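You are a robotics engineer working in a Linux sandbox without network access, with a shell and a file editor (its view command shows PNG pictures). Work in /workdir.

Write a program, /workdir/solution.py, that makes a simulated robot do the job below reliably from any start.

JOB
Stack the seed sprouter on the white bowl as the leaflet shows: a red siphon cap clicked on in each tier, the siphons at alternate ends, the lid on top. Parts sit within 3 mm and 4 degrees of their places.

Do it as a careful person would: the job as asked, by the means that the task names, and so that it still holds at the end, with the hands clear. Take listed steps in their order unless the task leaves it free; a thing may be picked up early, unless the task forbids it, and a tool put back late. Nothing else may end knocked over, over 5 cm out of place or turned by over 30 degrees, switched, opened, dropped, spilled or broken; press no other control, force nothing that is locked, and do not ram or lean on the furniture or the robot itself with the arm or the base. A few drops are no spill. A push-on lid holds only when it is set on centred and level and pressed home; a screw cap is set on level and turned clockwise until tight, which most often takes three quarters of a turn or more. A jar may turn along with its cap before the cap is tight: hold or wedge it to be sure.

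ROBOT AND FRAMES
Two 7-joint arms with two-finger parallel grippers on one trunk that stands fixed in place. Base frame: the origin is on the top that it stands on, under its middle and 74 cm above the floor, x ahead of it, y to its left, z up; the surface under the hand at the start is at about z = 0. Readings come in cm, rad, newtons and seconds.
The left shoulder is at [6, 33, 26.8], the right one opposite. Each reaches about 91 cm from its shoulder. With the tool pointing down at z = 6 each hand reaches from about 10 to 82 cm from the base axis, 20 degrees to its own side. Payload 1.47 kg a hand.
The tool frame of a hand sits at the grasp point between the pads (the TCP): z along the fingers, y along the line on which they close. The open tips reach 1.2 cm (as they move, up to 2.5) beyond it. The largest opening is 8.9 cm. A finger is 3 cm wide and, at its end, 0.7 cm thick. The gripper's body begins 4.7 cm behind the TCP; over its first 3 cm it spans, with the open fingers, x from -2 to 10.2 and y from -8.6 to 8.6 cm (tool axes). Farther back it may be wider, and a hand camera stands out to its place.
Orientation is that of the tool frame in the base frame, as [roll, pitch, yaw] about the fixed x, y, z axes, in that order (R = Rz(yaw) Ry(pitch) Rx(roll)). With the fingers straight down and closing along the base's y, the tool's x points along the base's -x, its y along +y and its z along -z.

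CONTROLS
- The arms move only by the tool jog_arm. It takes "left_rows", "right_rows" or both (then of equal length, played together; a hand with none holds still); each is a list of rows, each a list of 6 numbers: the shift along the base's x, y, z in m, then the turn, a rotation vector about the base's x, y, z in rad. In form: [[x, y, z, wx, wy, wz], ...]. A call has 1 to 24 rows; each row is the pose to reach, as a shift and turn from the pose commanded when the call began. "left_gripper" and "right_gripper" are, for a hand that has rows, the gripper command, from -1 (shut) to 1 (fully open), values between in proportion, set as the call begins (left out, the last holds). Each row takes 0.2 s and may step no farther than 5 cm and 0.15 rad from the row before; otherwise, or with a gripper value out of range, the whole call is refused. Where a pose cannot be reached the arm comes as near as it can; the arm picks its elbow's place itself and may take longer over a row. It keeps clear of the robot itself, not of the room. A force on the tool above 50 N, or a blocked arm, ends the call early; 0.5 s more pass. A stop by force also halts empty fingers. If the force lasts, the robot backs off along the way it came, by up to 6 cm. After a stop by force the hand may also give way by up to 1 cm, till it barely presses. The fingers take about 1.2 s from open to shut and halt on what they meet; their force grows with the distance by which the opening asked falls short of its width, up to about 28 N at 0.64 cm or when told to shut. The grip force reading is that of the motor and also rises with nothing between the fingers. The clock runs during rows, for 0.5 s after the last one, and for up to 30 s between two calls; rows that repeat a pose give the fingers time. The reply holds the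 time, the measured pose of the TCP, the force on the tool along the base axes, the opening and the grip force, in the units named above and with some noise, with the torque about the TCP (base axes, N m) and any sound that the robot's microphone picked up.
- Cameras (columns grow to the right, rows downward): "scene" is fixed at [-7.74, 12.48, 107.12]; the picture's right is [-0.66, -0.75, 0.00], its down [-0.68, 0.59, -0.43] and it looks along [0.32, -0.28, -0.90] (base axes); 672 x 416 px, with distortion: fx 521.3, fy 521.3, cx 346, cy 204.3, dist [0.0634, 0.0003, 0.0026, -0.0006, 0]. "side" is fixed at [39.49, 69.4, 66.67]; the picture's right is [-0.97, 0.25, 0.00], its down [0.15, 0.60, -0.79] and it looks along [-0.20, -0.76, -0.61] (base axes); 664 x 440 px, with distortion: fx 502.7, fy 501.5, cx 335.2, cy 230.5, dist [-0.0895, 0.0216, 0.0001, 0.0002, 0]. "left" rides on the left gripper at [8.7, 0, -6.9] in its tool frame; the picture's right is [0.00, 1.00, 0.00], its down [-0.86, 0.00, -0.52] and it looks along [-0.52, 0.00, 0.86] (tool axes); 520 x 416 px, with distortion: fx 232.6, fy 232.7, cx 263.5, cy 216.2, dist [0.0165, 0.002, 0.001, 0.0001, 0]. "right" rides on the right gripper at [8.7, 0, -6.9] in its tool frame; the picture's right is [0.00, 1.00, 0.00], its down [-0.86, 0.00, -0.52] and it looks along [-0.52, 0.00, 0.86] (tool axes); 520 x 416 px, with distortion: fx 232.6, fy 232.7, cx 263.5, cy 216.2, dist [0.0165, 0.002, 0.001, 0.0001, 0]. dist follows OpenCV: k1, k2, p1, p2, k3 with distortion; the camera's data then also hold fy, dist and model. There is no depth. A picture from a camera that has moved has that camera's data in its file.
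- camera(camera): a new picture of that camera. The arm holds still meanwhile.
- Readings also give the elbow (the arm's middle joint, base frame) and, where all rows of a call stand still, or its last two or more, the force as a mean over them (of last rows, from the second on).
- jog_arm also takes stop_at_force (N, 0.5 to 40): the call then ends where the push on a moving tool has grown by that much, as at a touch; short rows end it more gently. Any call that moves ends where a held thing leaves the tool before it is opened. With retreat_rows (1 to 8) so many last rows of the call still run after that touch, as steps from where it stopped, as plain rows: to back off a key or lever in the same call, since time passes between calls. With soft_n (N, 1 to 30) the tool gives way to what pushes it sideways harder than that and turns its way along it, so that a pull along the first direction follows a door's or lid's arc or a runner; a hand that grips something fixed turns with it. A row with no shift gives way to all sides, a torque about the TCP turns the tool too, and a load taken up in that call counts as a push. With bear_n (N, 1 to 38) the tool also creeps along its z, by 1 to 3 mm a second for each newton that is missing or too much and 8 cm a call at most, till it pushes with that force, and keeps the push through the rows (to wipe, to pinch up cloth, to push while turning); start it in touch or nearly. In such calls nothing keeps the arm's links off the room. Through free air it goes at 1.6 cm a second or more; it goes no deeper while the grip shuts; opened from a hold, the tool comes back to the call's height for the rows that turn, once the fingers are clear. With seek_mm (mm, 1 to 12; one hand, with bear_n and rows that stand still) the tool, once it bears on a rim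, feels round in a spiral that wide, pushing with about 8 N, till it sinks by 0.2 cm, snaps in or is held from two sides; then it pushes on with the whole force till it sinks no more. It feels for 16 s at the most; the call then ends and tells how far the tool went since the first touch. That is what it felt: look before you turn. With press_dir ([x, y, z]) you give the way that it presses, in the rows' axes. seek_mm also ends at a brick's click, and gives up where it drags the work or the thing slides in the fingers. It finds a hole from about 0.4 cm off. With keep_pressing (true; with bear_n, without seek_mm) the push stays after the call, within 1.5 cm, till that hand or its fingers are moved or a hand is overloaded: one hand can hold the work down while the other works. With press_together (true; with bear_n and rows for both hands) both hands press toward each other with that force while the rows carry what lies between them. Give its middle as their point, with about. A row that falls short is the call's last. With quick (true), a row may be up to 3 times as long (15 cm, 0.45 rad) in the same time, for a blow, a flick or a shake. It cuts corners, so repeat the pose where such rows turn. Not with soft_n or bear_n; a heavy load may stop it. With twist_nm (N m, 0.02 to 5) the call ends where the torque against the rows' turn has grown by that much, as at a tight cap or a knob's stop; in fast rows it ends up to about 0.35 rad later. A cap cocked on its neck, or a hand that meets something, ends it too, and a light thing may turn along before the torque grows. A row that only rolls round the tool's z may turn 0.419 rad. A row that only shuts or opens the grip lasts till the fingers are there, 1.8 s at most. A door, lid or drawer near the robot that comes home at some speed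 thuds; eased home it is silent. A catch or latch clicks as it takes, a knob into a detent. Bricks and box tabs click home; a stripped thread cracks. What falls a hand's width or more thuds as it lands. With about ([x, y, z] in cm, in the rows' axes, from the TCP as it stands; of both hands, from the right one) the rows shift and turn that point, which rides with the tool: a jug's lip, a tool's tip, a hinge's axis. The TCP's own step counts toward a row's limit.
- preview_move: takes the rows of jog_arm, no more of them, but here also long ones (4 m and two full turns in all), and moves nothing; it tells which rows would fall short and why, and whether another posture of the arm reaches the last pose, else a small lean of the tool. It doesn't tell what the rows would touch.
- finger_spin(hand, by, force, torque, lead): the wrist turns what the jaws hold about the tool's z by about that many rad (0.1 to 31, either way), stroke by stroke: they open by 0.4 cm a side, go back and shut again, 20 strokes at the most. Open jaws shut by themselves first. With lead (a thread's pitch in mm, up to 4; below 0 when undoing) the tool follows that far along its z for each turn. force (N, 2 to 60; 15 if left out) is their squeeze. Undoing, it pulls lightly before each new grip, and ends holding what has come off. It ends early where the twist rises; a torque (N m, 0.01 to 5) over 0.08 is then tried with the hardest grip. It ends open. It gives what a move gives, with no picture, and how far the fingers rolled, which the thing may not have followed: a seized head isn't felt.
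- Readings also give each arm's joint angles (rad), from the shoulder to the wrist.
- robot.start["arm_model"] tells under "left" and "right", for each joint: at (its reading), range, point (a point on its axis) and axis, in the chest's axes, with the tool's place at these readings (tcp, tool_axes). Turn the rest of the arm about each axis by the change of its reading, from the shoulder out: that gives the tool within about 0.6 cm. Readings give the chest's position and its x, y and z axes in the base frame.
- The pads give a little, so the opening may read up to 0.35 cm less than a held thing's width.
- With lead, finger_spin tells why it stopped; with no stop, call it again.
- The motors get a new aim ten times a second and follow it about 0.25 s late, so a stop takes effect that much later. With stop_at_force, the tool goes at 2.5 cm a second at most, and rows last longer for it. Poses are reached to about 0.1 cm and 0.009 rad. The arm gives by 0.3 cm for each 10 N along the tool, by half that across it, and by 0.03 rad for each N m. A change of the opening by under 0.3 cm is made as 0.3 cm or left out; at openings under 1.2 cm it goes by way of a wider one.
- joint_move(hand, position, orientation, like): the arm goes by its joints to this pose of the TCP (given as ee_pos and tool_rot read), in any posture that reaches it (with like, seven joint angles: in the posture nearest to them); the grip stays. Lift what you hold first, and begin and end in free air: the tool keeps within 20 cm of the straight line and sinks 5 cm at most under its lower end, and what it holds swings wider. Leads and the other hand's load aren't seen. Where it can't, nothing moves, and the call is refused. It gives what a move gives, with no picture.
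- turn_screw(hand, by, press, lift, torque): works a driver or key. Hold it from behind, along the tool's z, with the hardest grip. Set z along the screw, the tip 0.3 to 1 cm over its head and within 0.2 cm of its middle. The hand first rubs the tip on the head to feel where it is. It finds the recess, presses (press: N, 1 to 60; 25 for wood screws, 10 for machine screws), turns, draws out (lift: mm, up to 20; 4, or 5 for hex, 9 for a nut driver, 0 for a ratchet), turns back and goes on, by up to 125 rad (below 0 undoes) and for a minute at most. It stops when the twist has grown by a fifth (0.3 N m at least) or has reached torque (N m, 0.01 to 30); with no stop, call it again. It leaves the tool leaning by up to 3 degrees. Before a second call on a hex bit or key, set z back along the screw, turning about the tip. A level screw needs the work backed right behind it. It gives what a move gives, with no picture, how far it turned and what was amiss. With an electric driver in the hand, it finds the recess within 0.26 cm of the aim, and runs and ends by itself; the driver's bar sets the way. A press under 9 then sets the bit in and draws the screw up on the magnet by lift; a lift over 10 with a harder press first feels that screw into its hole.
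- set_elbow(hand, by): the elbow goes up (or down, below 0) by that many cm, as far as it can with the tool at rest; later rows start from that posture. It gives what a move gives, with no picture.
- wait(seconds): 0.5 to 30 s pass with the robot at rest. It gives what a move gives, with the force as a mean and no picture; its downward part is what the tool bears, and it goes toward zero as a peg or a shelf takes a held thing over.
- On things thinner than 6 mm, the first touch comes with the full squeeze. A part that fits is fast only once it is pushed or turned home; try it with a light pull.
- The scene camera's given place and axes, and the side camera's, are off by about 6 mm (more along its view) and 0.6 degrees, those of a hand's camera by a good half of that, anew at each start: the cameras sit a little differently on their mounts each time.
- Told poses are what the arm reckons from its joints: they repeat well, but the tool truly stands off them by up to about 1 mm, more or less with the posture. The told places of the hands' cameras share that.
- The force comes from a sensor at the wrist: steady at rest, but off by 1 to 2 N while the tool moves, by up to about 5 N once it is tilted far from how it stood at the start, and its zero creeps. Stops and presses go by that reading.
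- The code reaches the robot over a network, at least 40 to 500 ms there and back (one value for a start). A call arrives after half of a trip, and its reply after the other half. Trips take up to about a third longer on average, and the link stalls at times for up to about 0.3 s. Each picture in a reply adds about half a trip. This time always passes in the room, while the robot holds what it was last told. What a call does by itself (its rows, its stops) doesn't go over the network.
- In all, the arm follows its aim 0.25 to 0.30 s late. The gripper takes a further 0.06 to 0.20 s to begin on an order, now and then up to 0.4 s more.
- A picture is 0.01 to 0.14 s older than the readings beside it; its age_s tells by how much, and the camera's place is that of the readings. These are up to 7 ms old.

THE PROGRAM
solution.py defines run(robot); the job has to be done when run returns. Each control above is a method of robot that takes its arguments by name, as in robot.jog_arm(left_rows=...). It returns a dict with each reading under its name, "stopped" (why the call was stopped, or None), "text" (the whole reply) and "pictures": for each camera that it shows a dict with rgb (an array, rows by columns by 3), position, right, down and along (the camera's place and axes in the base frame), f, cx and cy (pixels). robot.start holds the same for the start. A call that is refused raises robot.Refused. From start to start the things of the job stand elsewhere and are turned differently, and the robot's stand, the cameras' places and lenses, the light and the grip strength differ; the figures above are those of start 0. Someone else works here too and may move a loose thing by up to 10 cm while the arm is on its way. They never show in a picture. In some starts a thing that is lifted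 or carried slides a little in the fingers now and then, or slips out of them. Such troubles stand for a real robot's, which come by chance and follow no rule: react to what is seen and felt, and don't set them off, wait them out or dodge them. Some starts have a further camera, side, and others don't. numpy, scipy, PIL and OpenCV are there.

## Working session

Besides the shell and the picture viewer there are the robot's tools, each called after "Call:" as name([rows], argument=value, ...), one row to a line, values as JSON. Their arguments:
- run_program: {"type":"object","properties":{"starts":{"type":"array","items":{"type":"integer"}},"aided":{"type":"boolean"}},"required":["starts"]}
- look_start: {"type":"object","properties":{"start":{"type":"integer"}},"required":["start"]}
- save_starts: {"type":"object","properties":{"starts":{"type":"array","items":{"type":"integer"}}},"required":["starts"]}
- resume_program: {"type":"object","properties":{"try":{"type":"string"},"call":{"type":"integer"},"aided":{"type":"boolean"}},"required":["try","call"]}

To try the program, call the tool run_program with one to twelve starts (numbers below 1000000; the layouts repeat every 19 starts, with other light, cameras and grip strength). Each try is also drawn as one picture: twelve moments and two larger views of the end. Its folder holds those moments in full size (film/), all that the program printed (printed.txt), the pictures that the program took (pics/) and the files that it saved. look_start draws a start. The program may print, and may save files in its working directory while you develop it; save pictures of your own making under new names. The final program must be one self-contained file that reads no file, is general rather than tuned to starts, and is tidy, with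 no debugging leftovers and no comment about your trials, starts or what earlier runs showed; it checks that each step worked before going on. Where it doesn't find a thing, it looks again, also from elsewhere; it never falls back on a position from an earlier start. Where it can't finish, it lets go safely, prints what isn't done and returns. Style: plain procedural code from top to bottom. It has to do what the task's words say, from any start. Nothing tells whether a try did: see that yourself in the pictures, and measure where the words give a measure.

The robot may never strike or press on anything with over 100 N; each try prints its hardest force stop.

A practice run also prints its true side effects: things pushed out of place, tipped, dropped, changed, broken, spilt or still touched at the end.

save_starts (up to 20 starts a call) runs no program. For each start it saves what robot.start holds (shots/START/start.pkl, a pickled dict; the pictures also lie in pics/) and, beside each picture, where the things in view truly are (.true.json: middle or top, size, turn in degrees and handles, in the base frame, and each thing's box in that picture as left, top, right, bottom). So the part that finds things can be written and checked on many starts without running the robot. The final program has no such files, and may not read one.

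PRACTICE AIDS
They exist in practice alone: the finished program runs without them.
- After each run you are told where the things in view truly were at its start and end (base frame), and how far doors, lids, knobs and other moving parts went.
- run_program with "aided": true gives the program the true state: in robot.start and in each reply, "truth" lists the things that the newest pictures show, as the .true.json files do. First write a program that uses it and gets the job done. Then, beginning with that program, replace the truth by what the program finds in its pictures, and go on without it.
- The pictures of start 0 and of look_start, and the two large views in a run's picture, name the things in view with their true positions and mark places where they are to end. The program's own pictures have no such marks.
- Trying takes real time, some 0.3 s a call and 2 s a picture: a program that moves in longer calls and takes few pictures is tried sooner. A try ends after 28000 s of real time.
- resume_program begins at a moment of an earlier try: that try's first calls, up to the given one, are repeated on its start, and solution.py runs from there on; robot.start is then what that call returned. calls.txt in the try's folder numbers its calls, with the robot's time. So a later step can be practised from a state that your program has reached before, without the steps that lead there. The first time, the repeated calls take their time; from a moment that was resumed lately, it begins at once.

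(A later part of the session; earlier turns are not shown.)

```bash
cd /workdir && ls && wc -l src/*.py && cat src/a_head.py src/b_motion.py
```

```text
build.py
dev_balls.py
dev_c7.py
dev_c8.py
dev_cam.py
dev_cov.py
dev_ends.py
dev_ends2.py
dev_ends3.py
dev_env.py
dev_fit0.py
dev_h1.py
dev_h2.py
dev_h3.py
dev_held.py
dev_kin.py
dev_l2.py
dev_leaf.py
dev_list.py
dev_log.sh
dev_m.py
dev_plan.py
dev_ref.py
dev_set.py
dev_show.py
dev_sph.py
dev_sub.py
dev_t1.py
dev_tape.py
dev_v1.py
dev_v2.py
dev_v3.py
dev_wrap.py
dev_x.py
ends.pkl
ex1.py
ex2.py
ex3.py
ex4.py
ex5.py
ex6.py
ex7.py
ex8.py
ex9.py
ex_up.py
lib0.py
lib1.py
lib2.py
pics
runs
shots
solution.py
src
start0
v
  119 src/a_head.py
  400 src/b_motion.py
  426 src/c_vision.py
  289 src/d_look.py
  322 src/e_handle.py
  222 src/f_caps.py
   74 src/g_run.py
 1852 total
"""Stack the seed sprouter on its bowl in the leaflet's order: tier, cap, tier, cap, tier, cap, lid.

Lengths are in cm, forces in N.  A thing is a dict with its kind, its place p and its axes R.
The origin of a bowl or tier is the middle of its rim, with x toward the (first) siphon; that of
the lid is the middle of its upper face; that of a cap is its middle, with z toward its shut end.
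"""
import cv2
import numpy as np
from scipy.ndimage import gaussian_filter1d, map_coordinates
from scipy.optimize import least_squares
from scipy.spatial.distance import cdist
from scipy.spatial.transform import Rotation

# ---------------------------------------------------------------- the parts

HALF_LENGTH, HALF_WIDTH, CORNER = 7.5, 5.0, 1.6
WALL = 0.28
BOWL_HEIGHT = 4.8
TIER_RISE = 3.4             # from rim to rim in the stack
FOOT = 0.6                  # how far a tier or the lid reaches into the rim below it
LID_PLATE = 0.3
KNOB_RADIUS, KNOB_HEIGHT = 1.1, 2.0
CAP_RADIUS, CAP_HALF = 0.85, 1.1
SPIGOT = np.array([4.85, 0.0, -3.2])     # the cap's seat in a tier
BOARD = 0.9
LEAFLET_HALF, LEAFLET_SLOPE, LEAFLET_HEIGHT = 21.0, 13.5, 26.5
LEAFLET_DEPTH = 19.3        # with its stand, which reaches nearly to the back wall
SHELF_DEPTH, SHELF_HEIGHT = 22.5, 72.0      # on that wall, with room to spare; its brackets slope down to the wall
COLOUR = {"bowl": "white", "tier": "green", "lid": "white", "cap": "red"}
# How far a standing thing's place (cm) and turn (rad) may be off a rough sighting.
STANDING = {"bowl": (3, 3, 0.05, 1e-3, 1e-3, 0.2), "tier": (3, 3, 0.5, 0.01, 0.01, 0.2), "lid": (3, 3, 0.7, 0.1, 0.1, 0.2)}
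# The same for a held thing, along and about the tool's axes.
SLIDE = {"tier": (0.4, 0.05, 0.3, 0.01, 0.06, 0.005), "lid": (0.3, 0.1, 0.2, 0.005, 0.05, 0.05),
         "cap": (0.15, 0.04, 0.15, 0.001, 0.001, 0.001)}
OPEN_GAP = {"tier": 2.5, "lid": 4.2, "cap": 3.2}
HELD_GAP = {"tier": (0.12, 0.6), "lid": (1.5, 2.7), "cap": (1.3, 2.95)}
DEPTH = {"bowl": BOWL_HEIGHT, "tier": TIER_RISE + FOOT, "lid": LID_PLATE + FOOT}

# ---------------------------------------------------------------- the robot

HANDS = ("right", "left")
MIRROR = {"left": -1.0, "right": 1.0}
SHOULDER = {"left": np.array([6.0, 33.0, 26.8]), "right": np.array([6.0, -33.0, 26.8])}
LINKS = np.array([[0, 0, 0], [0, 0, 0], [0, 0, 29.3], [5.25, 0, 0], [-7.75, 0, 34.25], [0, 0, 0], [-7.6, 0, 9.7]])
JOINT_MIN = np.array([-3.05, -1.4, -1.6, 0.45, -2.1, 0.0, -3.05])
JOINT_MAX = np.array([3.05, 2.05, 1.6, 3.159, 2.1, 3.10, 3.05])
JOINT_SPARE = np.array([0.25, 0.35, 0.25, 0.14, 0.2, 0.15, 0.25])
SELF_ROOM = 3.6             # the robot keeps this far from its own links
# Balls that fill the right arm (the left one mirrors it): link, place in the link's frame, radius.
ARM_BALLS = np.array([
    (0, 0, 0, -28.8, 5.0), (0, 0, 0, -22, 4.8), (0, 0, 0, -17, 4.6), (0, 0, 0, -12, 4.6), (0, 0, 0, -6, 4.8),
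    (0, 0, 0, 0, 5), (1, 0, 7.5, 0, 5), (1, 0, 7.5, 6, 4.6), (1, 0, 7.5, 12, 5), (1, 0, 0, 12, 5),
    (1, 0, 0, 18, 4.6), (2, 2, 0, -6, 5), (2, 2.5, 0.5, -1, 7.5), (3, 0, -7.5, 0, 4.8), (3, -7.75, -7.5, 7.75, 4.8),
    (3, -7.75, 0, 8, 4.8), (3, -7.75, 0, 14, 4.2), (4, 0, 0, -15, 4.2), (4, 0, -3, -10, 3.6), (4, 0, -7, -5, 3.4),
    (4, 0, -7, 0, 4), (5, 0, 0, 0, 4.2), (5, 0, 3, 0, 4), (5, -7.6, 0, -3, 4.6), (5, -7.6, 0, 4, 4.2)])
# The post between the arms, as balls in the base frame.
POST_BALLS = np.array([(0, 0, 0, 6), (5, 0, 9, 4.5), (0, 0, 9, 4.5), (-7, 0, 9, 4.5)]
                      + [(-0.255 * (z - 10), 0, z, 3) for z in range(14, 75, 4)])
CAMERA_PLACE = np.array([8.66, 0.0, -6.88])         # in the tool frame
CAMERA_SLANT = 31.1
CAMERA_ALONG = np.array([-np.sin(np.radians(CAMERA_SLANT)), 0.0, np.cos(np.radians(CAMERA_SLANT))])
CAMERA_DOWN = np.cross(CAMERA_ALONG, [0.0, 1.0, 0.0])
MOUNT_DOUBT = np.array([0.25, 0.25, 0.5, 0.005, 0.005, 0.005])
ARM_DOUBT = 0.04            # how far the tool may stand off its told place
LOOKOUT = np.array([0.0, -0.95, 0.0, 2.42, 0.2, 1.42, 0.0])
PARKED = np.array([0.0, -0.7, 0.0, 1.7, 0.0, 2.0, 0.0])
BLUR = 0.25                 # pixels
WIDE = 8.9
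PAD_HALF = 1.5
LEANS = (-40, -30, -15, 0, 15, 30, 45, 50, 60)      # of the tool, in degrees, at which it can work on the table
SAFE_HEIGHT = 5.6           # over all that lies loose on the table
UP = np.array([0.0, 0.0, 1.0])

# What the program knows: the newest readings, the cameras' corrections and the things on the table.
state = {}


def turn(axis, degrees):
    return Rotation.from_euler(axis, degrees, degrees=True).as_matrix()


def unit(v):
    return v / np.maximum(np.linalg.norm(v, axis=-1, keepdims=True), 1e-9)


def yaw_of(R):
    return np.degrees(np.arctan2(R[1, 0], R[0, 0]))


def tilt_of(R):
    return np.degrees(np.arccos(np.clip(R[2, 2], -1, 1)))


def angle_between(A, B):
    return np.degrees(Rotation.from_matrix(A @ B.T).magnitude())


def wrap(degrees):
    return (degrees + 180) % 360 - 180


def thing(kind, p, R):
    return {"kind": kind, "p": np.array(p, float), "R": np.array(R, float)}


def tool_axes(yaw, lean=0.0):
    """Fingers down, camera toward yaw; a lean above 0 raises the camera's side."""
    return turn("z", yaw) @ turn("y", -lean) @ np.diag([1.0, -1.0, -1.0])


def tip_reach(gap):
    """How far the finger tips stand beyond the TCP at this opening."""
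    return np.sqrt(5.5 ** 2 - (gap / 2 - 0.9) ** 2) - 3.0


def other(hand):
    return "left" if hand == "right" else "right"


# ---------------------------------------------------------------- kinematics

def forward(hand, q):
    """For many sets of joint angles: TCP, tool axes, and each link's origin and axes."""
    q = np.atleast_2d(q)
    R = np.tile(np.eye(3), (len(q), 1, 1))
    p = np.tile(SHOULDER[hand], (len(q), 1))
    origins, frames = [], []
    for i in range(7):
        p = p + R @ LINKS[i]
        angle = q[:, i:i + 1] * (1.0 if i % 2 else MIRROR[hand])
        c, s = np.cos(angle), np.sin(angle)
        x, y, z = R[:, :, 0], R[:, :, 1], R[:, :, 2]
        R = np.stack([c * x - s * z, y, s * x + c * z] if i % 2 else [c * x + s * y, c * y - s * x, z], -1)
        origins.append(p)
        frames.append(R)
    return p + 15.0 * R[:, :, 2], R * [-1, -1, 1], np.stack(origins, 1), np.stack(frames, 1)


def inverse(hand, p, R, q, rounds):
    """Joint angles near q that reach the poses p, R, and which of them do."""
    q = np.array(q, float)
    miss = np.ones(len(q))
    for _ in range(rounds):
        todo = np.flatnonzero(miss > 5e-4)
        if not len(todo):
            break
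        tcp, tool, origins, frames = forward(hand, q[todo])
        axes = np.where((np.arange(7) % 2 == 1)[:, None], frames[..., 1], MIRROR[hand] * frames[..., 2])
        error = np.hstack([(p[todo] - tcp) / 25, Rotation.from_matrix(R[todo] @ tool.transpose(0, 2, 1)).as_rotvec()])
        J = np.concatenate([np.cross(axes, tcp[:, None] - origins) / 25, axes], 2)
        step = (J @ np.linalg.solve(J.transpose(0, 2, 1) @ J + 1e-3 * np.eye(6), error[..., None]))[..., 0]
        q[todo] += step * np.minimum(1, 0.5 / (np.abs(step).max(1, keepdims=True) + 1e-9))
        miss[todo] = np.abs(error).max(1)
    return q, miss < 2e-3


def first_guesses(hand, p, R):
    """Postures to begin the search from: the elbow up or to a side."""
    w = p - 24.7 * R[:, :, 2] - SHOULDER[hand]
    heading = np.arctan2(w[:, 1], w[:, 0])
    pitch = np.arctan2(R[:, 0, 2] * np.cos(heading) + R[:, 1, 2] * np.sin(heading), R[:, 2, 2]) % (2 * np.pi)
    guesses = []
    for swivel, roll in ((0, 0), (0.6, 0), (-0.6, 0), (0.7, 1.2), (-0.7, -1.2)):
        out = np.maximum(np.hypot(w[:, 0], w[:, 1]) - 7 * np.cos(roll), 5)
        d = np.clip(np.hypot(out, w[:, 2]), 16, 63)
        q2 = 1.394 - np.arctan2(w[:, 2], out) - np.arccos((29.77 ** 2 + d * d - 35.12 ** 2) / (2 * 29.77 * d))
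        q4 = 3.542 - np.arccos((29.77 ** 2 + 35.12 ** 2 - d * d) / (2 * 29.77 * 35.12))
        zero = np.zeros(len(p))
        q = np.stack([MIRROR[hand] * heading - swivel, q2, zero + swivel, q4, zero + roll, pitch - q2 - q4, zero], 1)
        rest = forward(hand, q)[1].transpose(0, 2, 1) @ R
        q[:, 6] = MIRROR[hand] * np.arctan2(rest[:, 1, 0] - rest[:, 0, 1], rest[:, 0, 0] + rest[:, 1, 1])
        guesses.append(q)
    return np.stack(guesses, 1)


# ---------------------------------------------------------------- keeping clear

def hand_balls(gap):
    """Balls that fill a hand, in the tool frame: place, radius, and the room that each is to keep."""
    tip = tip_reach(gap)
    balls = [(0, 0, -16.5, 4.4, 0.8), (9.3, 0, -8.3, 2.0, 0.5), (6, 0, -10.7, 1.2, 0.5)]
    for s in (-1, 1):
        balls += [(0, 2 * s, -8, 3.3, 0.6), (0, 1.3 * s, -12, 3.7, 0.6), (1.5, 3.6 * s, -6, 1.6, 0.5),
                  (-1.2, 3.6 * s, -6, 1.6, 0.5), (-4.5, 0.8 * s, -9.4, 1.9, 0.4),
                  (0, s * (4 + 0.37 * gap), -4.9, 1.4, 0.4), (0, s * (gap / 2 + 1.3), tip - 4.4, 1.3, 0.3)]
        balls += [(x, s * (gap / 2 + 0.35), tip - 0.35, 0.36, 0.1) for x in (-1.15, -0.4, 0.4, 1.15)]
        balls += [(x, s * (gap / 2 + 0.65), tip - z, 0.66, 0.1) for x in (-0.9, 0, 0.9) for z in (1.7, 2.9)]
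    return np.array(balls)


def outline(inset=0.0, per_side=0):
    """Points round the rounded rectangle of bowl, tiers and lid."""
    points = []
    for k, (sx, sy) in enumerate(((1, 1), (-1, 1), (-1, -1), (1, -1))):
        angles = (k + np.linspace(0, 1, 7)) * np.pi / 2
        arc = (CORNER - inset) * np.stack([np.cos(angles), np.sin(angles)], 1)
        points.append(arc + [sx * (HALF_LENGTH - CORNER), sy * (HALF_WIDTH - CORNER)])
    for k in range(4):
        points[k] = np.vstack([points[k], np.linspace(points[k][-1], points[(k + 1) % 4][0], per_side + 2)[1:-1]])
    return np.vstack(points)


def load_balls(load):
    """Balls round a held thing, whose pose is given in the tool frame."""
    if load["kind"] == "cap":
        return np.array([[*load["p"], 1.0, 0.0]])
    ring = outline(0.5, 4)[::2]
    heights = {-0.5, 0.5 - DEPTH[load["kind"]]}
    points = np.vstack([np.c_[ring, np.full(len(ring), z)] for z in heights]) @ load["R"].T + load["p"]
    return np.c_[points, np.full(len(points), 0.5), np.full(len(points), 0.3)]


def robot_balls(hand, q, gap, load=None):
    """Centres of the balls of an arm, its hand and its load; their radii, room and link numbers."""
    tcp, tool, origins, frames = forward(hand, q)
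    links = ARM_BALLS[:, 0].astype(int)
    local = ARM_BALLS[:, 1:4] * [1, MIRROR[hand], 1]
    arm = origins[:, links] + np.einsum("nkij,kj->nki", frames[:, links], local)
    end = hand_balls(gap) if load is None else np.vstack([hand_balls(gap), load_balls(load)])
    centres = np.concatenate([arm, tcp[:, None] + end[:, :3] @ tool.transpose(0, 2, 1)], 1)
    return (centres, np.r_[ARM_BALLS[:, 4], end[:, 3]], np.r_[np.full(len(links), 1.0), end[:, 4]],
            np.r_[links, np.full(len(end), 7)])


def prism_distance(across, z, bottom, top):
    along = np.maximum(z - top, bottom - z)
    return np.hypot(np.maximum(across, 0), np.maximum(along, 0)) + np.minimum(np.maximum(across, along), 0)


def across_outline(points):
    """Signed distance from the rounded rectangle, as seen from above."""
    a, b = np.abs(points[..., 0]) - HALF_LENGTH + CORNER, np.abs(points[..., 1]) - HALF_WIDTH + CORNER
    return np.hypot(np.maximum(a, 0), np.maximum(b, 0)) + np.minimum(np.maximum(a, b), 0) - CORNER


def distance_to(item, points):
    """Signed distance of points from a thing."""
    v = (points - item["p"]) @ item["R"]
    x, y, z = v[..., 0], v[..., 1], v[..., 2]
    if item["kind"] == "cap":
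        return prism_distance(np.hypot(x, y) - CAP_RADIUS, z, -CAP_HALF, CAP_HALF)
    if item["kind"] == "leaflet":
        ramp = (z * LEAFLET_SLOPE - x * LEAFLET_HEIGHT) / np.hypot(LEAFLET_SLOPE, LEAFLET_HEIGHT)
        return np.maximum(np.maximum(ramp, z - LEAFLET_HEIGHT), np.abs(y) - LEAFLET_HALF) - 1.5
    across = across_outline(v)
    if item["kind"] == "lid":
        knob = prism_distance(np.hypot(x, y) - KNOB_RADIUS, z, 0, KNOB_HEIGHT)
        return np.minimum(prism_distance(across, z, -DEPTH["lid"], 0), knob)
    bottom = -DEPTH[item["kind"]]
    walls = prism_distance(np.abs(across + WALL / 2) - WALL / 2, z, bottom, 0)
    return np.minimum(walls, prism_distance(across, z, bottom, bottom + 0.6))


def stack_parts():
    """The bowl and what has been stacked on it."""
    bowl = state["bowl"]
    if bowl is None:
        return []
    return [bowl] + [tier_seat(level) for level in range(state["level"])]


def tier_seat(level):
    """Where the tier of this level belongs: the siphons lie at alternate ends."""
    bowl = state["bowl"]
    return thing("tier", bowl["p"] + UP * TIER_RISE * (level + 1), bowl["R"] @ turn("z", 180 * level))


def obstacles(spare=()):
    items = stack_parts() + state["tiers"] + state["caps"] + [state["lid"], state["leaflet"]]
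    return [item for item in items if item is not None and not any(item is s for s in spare)]


def ball_gaps(centres, radii, balls):
    gaps = cdist(centres.reshape(-1, 3), balls[:, :3]) - balls[:, 3]
    return gaps.min(1).reshape(centres.shape[:2]) - radii


def clearance(hand, q, gap, load=None, spare=(), floor=-0.5, partner=PARKED):
    """The least room to spare of each posture; below 0 it comes too near something."""
    centres, radii, room, links = robot_balls(hand, q, gap, load)
    moving = links >= 1
    C, r = centres[:, moving], radii[moving] + room[moving]
    ground = np.maximum(np.where(room[moving] > 0.35, BOARD, -1.0), floor)
    front = state["front"] - C[..., 0]
    shelf = np.maximum(front - SHELF_DEPTH, 0.9 * (SHELF_HEIGHT - C[..., 2]) + 0.4 * (front - SHELF_DEPTH))
    spaces = [space - r for space in (C[..., 2] - ground, C[..., 1] - state["side"], front, shelf)]
    spaces += [distance_to(item, C) - r for item in obstacles(spare)]
    rest, rest_radii = robot_balls(other(hand), partner, WIDE)[:2]
    spaces.append(ball_gaps(C, radii[moving] + SELF_ROOM, np.vstack([POST_BALLS, np.c_[rest[0], rest_radii]])))
    least = np.min(spaces, axis=(0, 2))
    for near, far, margin in ((links <= 1, links >= 4, SELF_ROOM), ((links == 2) | (links == 3), links >= 5, 0.5),
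                              (links == 4, links == 7, 0.5)):
        gaps = np.linalg.norm(centres[:, near, None] - centres[:, None, far], axis=3)
        least = np.minimum(least, (gaps - radii[near, None] - radii[far]).min((1, 2)) - margin)
    return least


def best_postures(hand, routes, gap, load, spare, floor):
    """Routes are lists of tool poses that lie a short straight move apart.

    Gives the cost of each route (inf: not to be done) and the posture at its last pose.
    """
    places = np.array([[p for p, _ in route] for route in routes])
    axes = np.array([[R for _, R in route] for route in routes])
    q = first_guesses(hand, places[:, 0], axes[:, 0])
    owner = np.repeat(np.arange(len(routes)), q.shape[1])
    q = q.reshape(-1, 7)
    cost = np.zeros(len(q))
    for k in range(places.shape[1]):
        q, good = inverse(hand, places[owner, k], axes[owner, k], q, 12 if k else 25)
        if k == 0:
            q = np.where(np.arange(7) % 2 == 0, (q + np.pi) % (2 * np.pi) - np.pi, q)
        good &= ((q > JOINT_MIN + JOINT_SPARE) & (q < JOINT_MAX - JOINT_SPARE)).all(1)
        good &= np.linalg.norm((forward(hand, q)[2][:, 5] - SHOULDER[hand])[:, :2], axis=1) > 9
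        q, owner, cost = q[good], owner[good], cost[good]
        if not len(q):
            break
        room = clearance(hand, q, gap, load, spare, floor)
        awkward = (0.6 * np.abs(q[:, 2]) + 0.4 * np.abs(q[:, 4]) + 3 * np.maximum(0.35 - np.abs(q[:, 5]), 0)
                   + np.maximum(np.abs(q) - [1.6, 9, 9, 2.9, 9, 9, 2.3], 0) @ [4, 0, 0, 3, 0, 0, 1])
        cost += (awkward + 1.5 * np.maximum(1 - room, 0)) / places.shape[1]
        q, owner, cost = q[room > 0], owner[room > 0], cost[room > 0]
    cost += 0.15 * np.abs(q - joints(hand)).max(1, initial=0)
    for posture in state["unreached"][hand]:
        cost += 3.0 * (np.abs(q - posture).max(1, initial=0) < 0.25)
    costs, postures = np.full(len(routes), np.inf), np.zeros((len(routes), 7))
    for i in np.argsort(-cost):
        costs[owner[i]], postures[owner[i]] = cost[i], q[i]
    return costs, postures


def choose(hand, options, gap, load=None, spare=(), floor=-0.5):
    """The cheapest of these options (each has a cost and a route) that the hand can do, with its posture, or None."""
    options = sorted(options, key=lambda option: option["cost"])
    best = None
    for k in range(0, len(options), 24):
        batch = options[k:k + 24]
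        if best and batch[0]["cost"] + 0.4 > best["cost"]:
            break
        costs, postures = best_postures(hand, [option["route"] for option in batch], gap, load, spare, floor)
        for option, cost, posture in zip(batch, costs + [option["cost"] for option in batch], postures):
            if cost < (best["cost"] if best else np.inf):
                best = {**option, "cost": cost, "hand": hand, "posture": posture}
    return best


def cheapest(plans):
    return min((plan for plan in plans if plan), key=lambda plan: plan["cost"], default=None)


def lowest(p, R, gap, load=None):
    """The height of the lowest point of a hand and its load."""
    balls = hand_balls(gap) if load is None else np.vstack([hand_balls(gap), load_balls(load)])
    return (p[2] + balls[:, :3] @ R[2] - balls[:, 3] - balls[:, 4]).min()


def hover_over(p, R, gap, load=None, least=3.0):
    """The pose straight over this one from which the hand may travel."""
    return p + UP * max(least, SAFE_HEIGHT + 0.8 - lowest(p, R, gap, load)), R


def line_between(a, b):
    return np.linspace(a, b, int(np.abs(b - a)[:6].max() / 0.06 + np.abs(b - a)[6] / 0.15) + 3)


def find_path(hand, goal, gap, load):
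    """Postures to pass through on the way to goal, or None."""
    start, partner = joints(hand), joints(other(hand))
    least = min(0.0, clearance(hand, np.array([start, goal]), gap, load, (), SAFE_HEIGHT, partner).min() - 0.05)

    def free(a, b):
        line = line_between(a, b)
        ends = np.minimum(np.arange(len(line)), np.arange(len(line))[::-1])
        return (clearance(hand, line, gap, load, (), SAFE_HEIGHT, partner) > least + np.minimum(0.1 * ends, 0.4)).all()

    if free(start, goal):
        return [goal]
    tcp, tool = forward(hand, np.array([start, goal]))[:2]
    for rise in (4, 8, 14):
        (a, b), good = inverse(hand, tcp + UP * rise, tool, np.array([start, goal]), 20)
        if good.all() and (np.array([a, b]) > JOINT_MIN).all() and (np.array([a, b]) < JOINT_MAX).all():
            for path in ([a, goal], [b, goal], [a, b, goal]):
                if all(free(u, v) for u, v in zip([start] + path, path)):
                    return path
    random = np.random.default_rng(1)
    trees = [[[start]], [[goal]]]
    for k in range(400):
        grow, meet = trees[k % 2], trees[1 - k % 2]
        base = grow[random.integers(len(grow))]
        via = base[-1] + random.uniform(0, 0.6) * (meet[0][0] - base[-1]) + random.normal(0, 0.35, 7)
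        via = np.clip(via, JOINT_MIN + JOINT_SPARE, JOINT_MAX - JOINT_SPARE)
        if forward(hand, via)[2][0, :, 2].max() < 70 and free(base[-1], via):
            grow.append(base + [via])
            near = min(meet, key=lambda branch: np.abs(branch[-1] - via).sum() + len(branch))
            if free(via, near[-1]):
                path = grow[-1] + near[::-1]
                return (path[::-1] if k % 2 else path)[1:]
    return None


# ---------------------------------------------------------------- moving

def call(control, **arguments):
    """Use a control; keep its readings and what was heard."""
    reply = getattr(state["robot"], control)(**arguments)
    state["read"].update(reply)
    state["heard"] += str(reply.get("heard", ""))
    return reply


def joints(hand):
    return np.array(state["read"][hand + "_joint angles"], float)


def opening(hand):
    return state["read"][hand + "_finger_gap"]


def force(hand):
    return np.array(state["read"][hand + "_contact_force"], float)


def pose(hand):
    read = state["read"]
    return np.array(read[hand + "_ee_pos"], float), Rotation.from_euler("xyz", read[hand + "_tool_rot"]).as_matrix()


def set_gap(hand, gap):
    command = float(np.clip(2 * gap / WIDE - 1, -1, 1))
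    for _ in range(2):
        if gap == 0 or abs(opening(hand) - gap) > 0.3:
            call("jog_arm", **{hand + "_rows": [[0.0] * 6], hand + "_gripper": command})
        if gap == 0 and state["read"][hand + "_grasp_force"] > 10:
            break


def jog(hand, p, R=None, pace=2.5, **options):
    """A straight move to a pose, at pace cm a row; tells why it stopped, if it did."""
    p0, R0 = pose(hand)
    shift = (p - p0) / 100
    rotation = np.zeros(3) if R is None else Rotation.from_matrix(R @ R0.T).as_rotvec()
    count = int(np.clip(np.ceil(max(np.linalg.norm(p - p0) / pace, np.linalg.norm(rotation) / 0.1)), 1, 24))
    rows = [(np.r_[shift, rotation] * (k + 1) / count).tolist() for k in range(count)]
    return call("jog_arm", **{hand + "_rows": rows}, **options)["stopped"]


def settle(hand, p, R):
    """Go to a near pose as exactly as the arm can."""
    for _ in range(3):
        now, axes = pose(hand)
        if np.linalg.norm(now - p) < 0.04 and angle_between(axes, R) < 0.3:
            break
        if jog(hand, p, R, pace=1.5):
            return False
    return np.linalg.norm(pose(hand)[0] - p) < 0.3


def lower(hand, p, R, touch=3.5):
    """Go down to a pose, the last of it slowly, and stop at a touch; gives how far short the hand stays."""
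    stopped = None
    if pose(hand)[0][2] - p[2] > 1.7:
        stopped = jog(hand, p + UP * 1.2, R, pace=0.35, stop_at_force=touch + 1)
    if not stopped:
        stopped = jog(hand, p, R, pace=0.12, stop_at_force=touch)
    log("   lowered", pose(hand)[0] - p, force(hand), bool(stopped))
    return pose(hand)[0][2] - p[2]


def rise(hand, by, pace=1.5):
    return jog(hand, pose(hand)[0] + UP * by, pace=pace)


def come_clear(hand):
    """Go straight up till the hand and its load are clear of all things."""
    for _ in range(3):
        gap, load = opening(hand), state["load"][hand]
        missing = SAFE_HEIGHT + 0.2 - lowest(*pose(hand), gap, load)
        if missing < 0 and min((distance_to(item, pose(hand)[0]) for item in stack_parts()), default=9) > 3.2:
            break
        rise(hand, max(missing + 0.5, 2.5))


def joint_line(hand, goal):
    """Go by the joints, in pieces short enough to stay on the path that was checked."""
    line = line_between(joints(hand), goal)
    tcp, tool = forward(hand, line)[:2]
    chord = np.linspace(tcp[0], tcp[-1], len(tcp))
    if np.linalg.norm(tcp - chord, axis=1).max() < 10 and min(tcp[0, 2], tcp[-1, 2]) - tcp[:, 2].min() < 3:
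        try:
            return not call("joint_move", hand=hand, position=tcp[-1].tolist(), like=goal.tolist(),
                            orientation=Rotation.from_matrix(tool[-1]).as_euler("xyz").tolist())["stopped"]
        except state["robot"].Refused:
            log("REFUSED", hand, joints(hand), goal)
            if len(line) <= 8:
                return not jog(hand, tcp[-1], tool[-1], pace=1.5) and np.linalg.norm(pose(hand)[0] - tcp[-1]) < 0.6
    return joint_line(hand, line[len(line) // 2]) and joint_line(hand, goal)


def go_to(hand, goal):
    """Take the hand, and what it holds, to a posture through free air."""
    if np.abs(joints(hand) - goal).max() < 0.03:
        return True
    come_clear(hand)
    path = find_path(hand, goal, opening(hand), state["load"][hand])
    log("NO PATH", hand, joints(hand), goal) if path is None else None
    done = path is not None and all(joint_line(hand, q) for q in path)
    log("OFF POSTURE", hand, goal, joints(hand)) if done and np.abs(joints(hand) - goal).max() > 0.3 else None
    return done


def travel(plan):
    """Park the other arm and go to a plan's posture."""
    idle = other(plan["hand"])
    if np.abs(joints(idle) - PARKED).max() > 0.2 and not (go_to(idle, LOOKOUT) and go_to(idle, PARKED)):
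        return False
    if go_to(plan["hand"], plan["posture"]):
        return True
    state["unreached"][plan["hand"]].append(plan["posture"])
    return False
```

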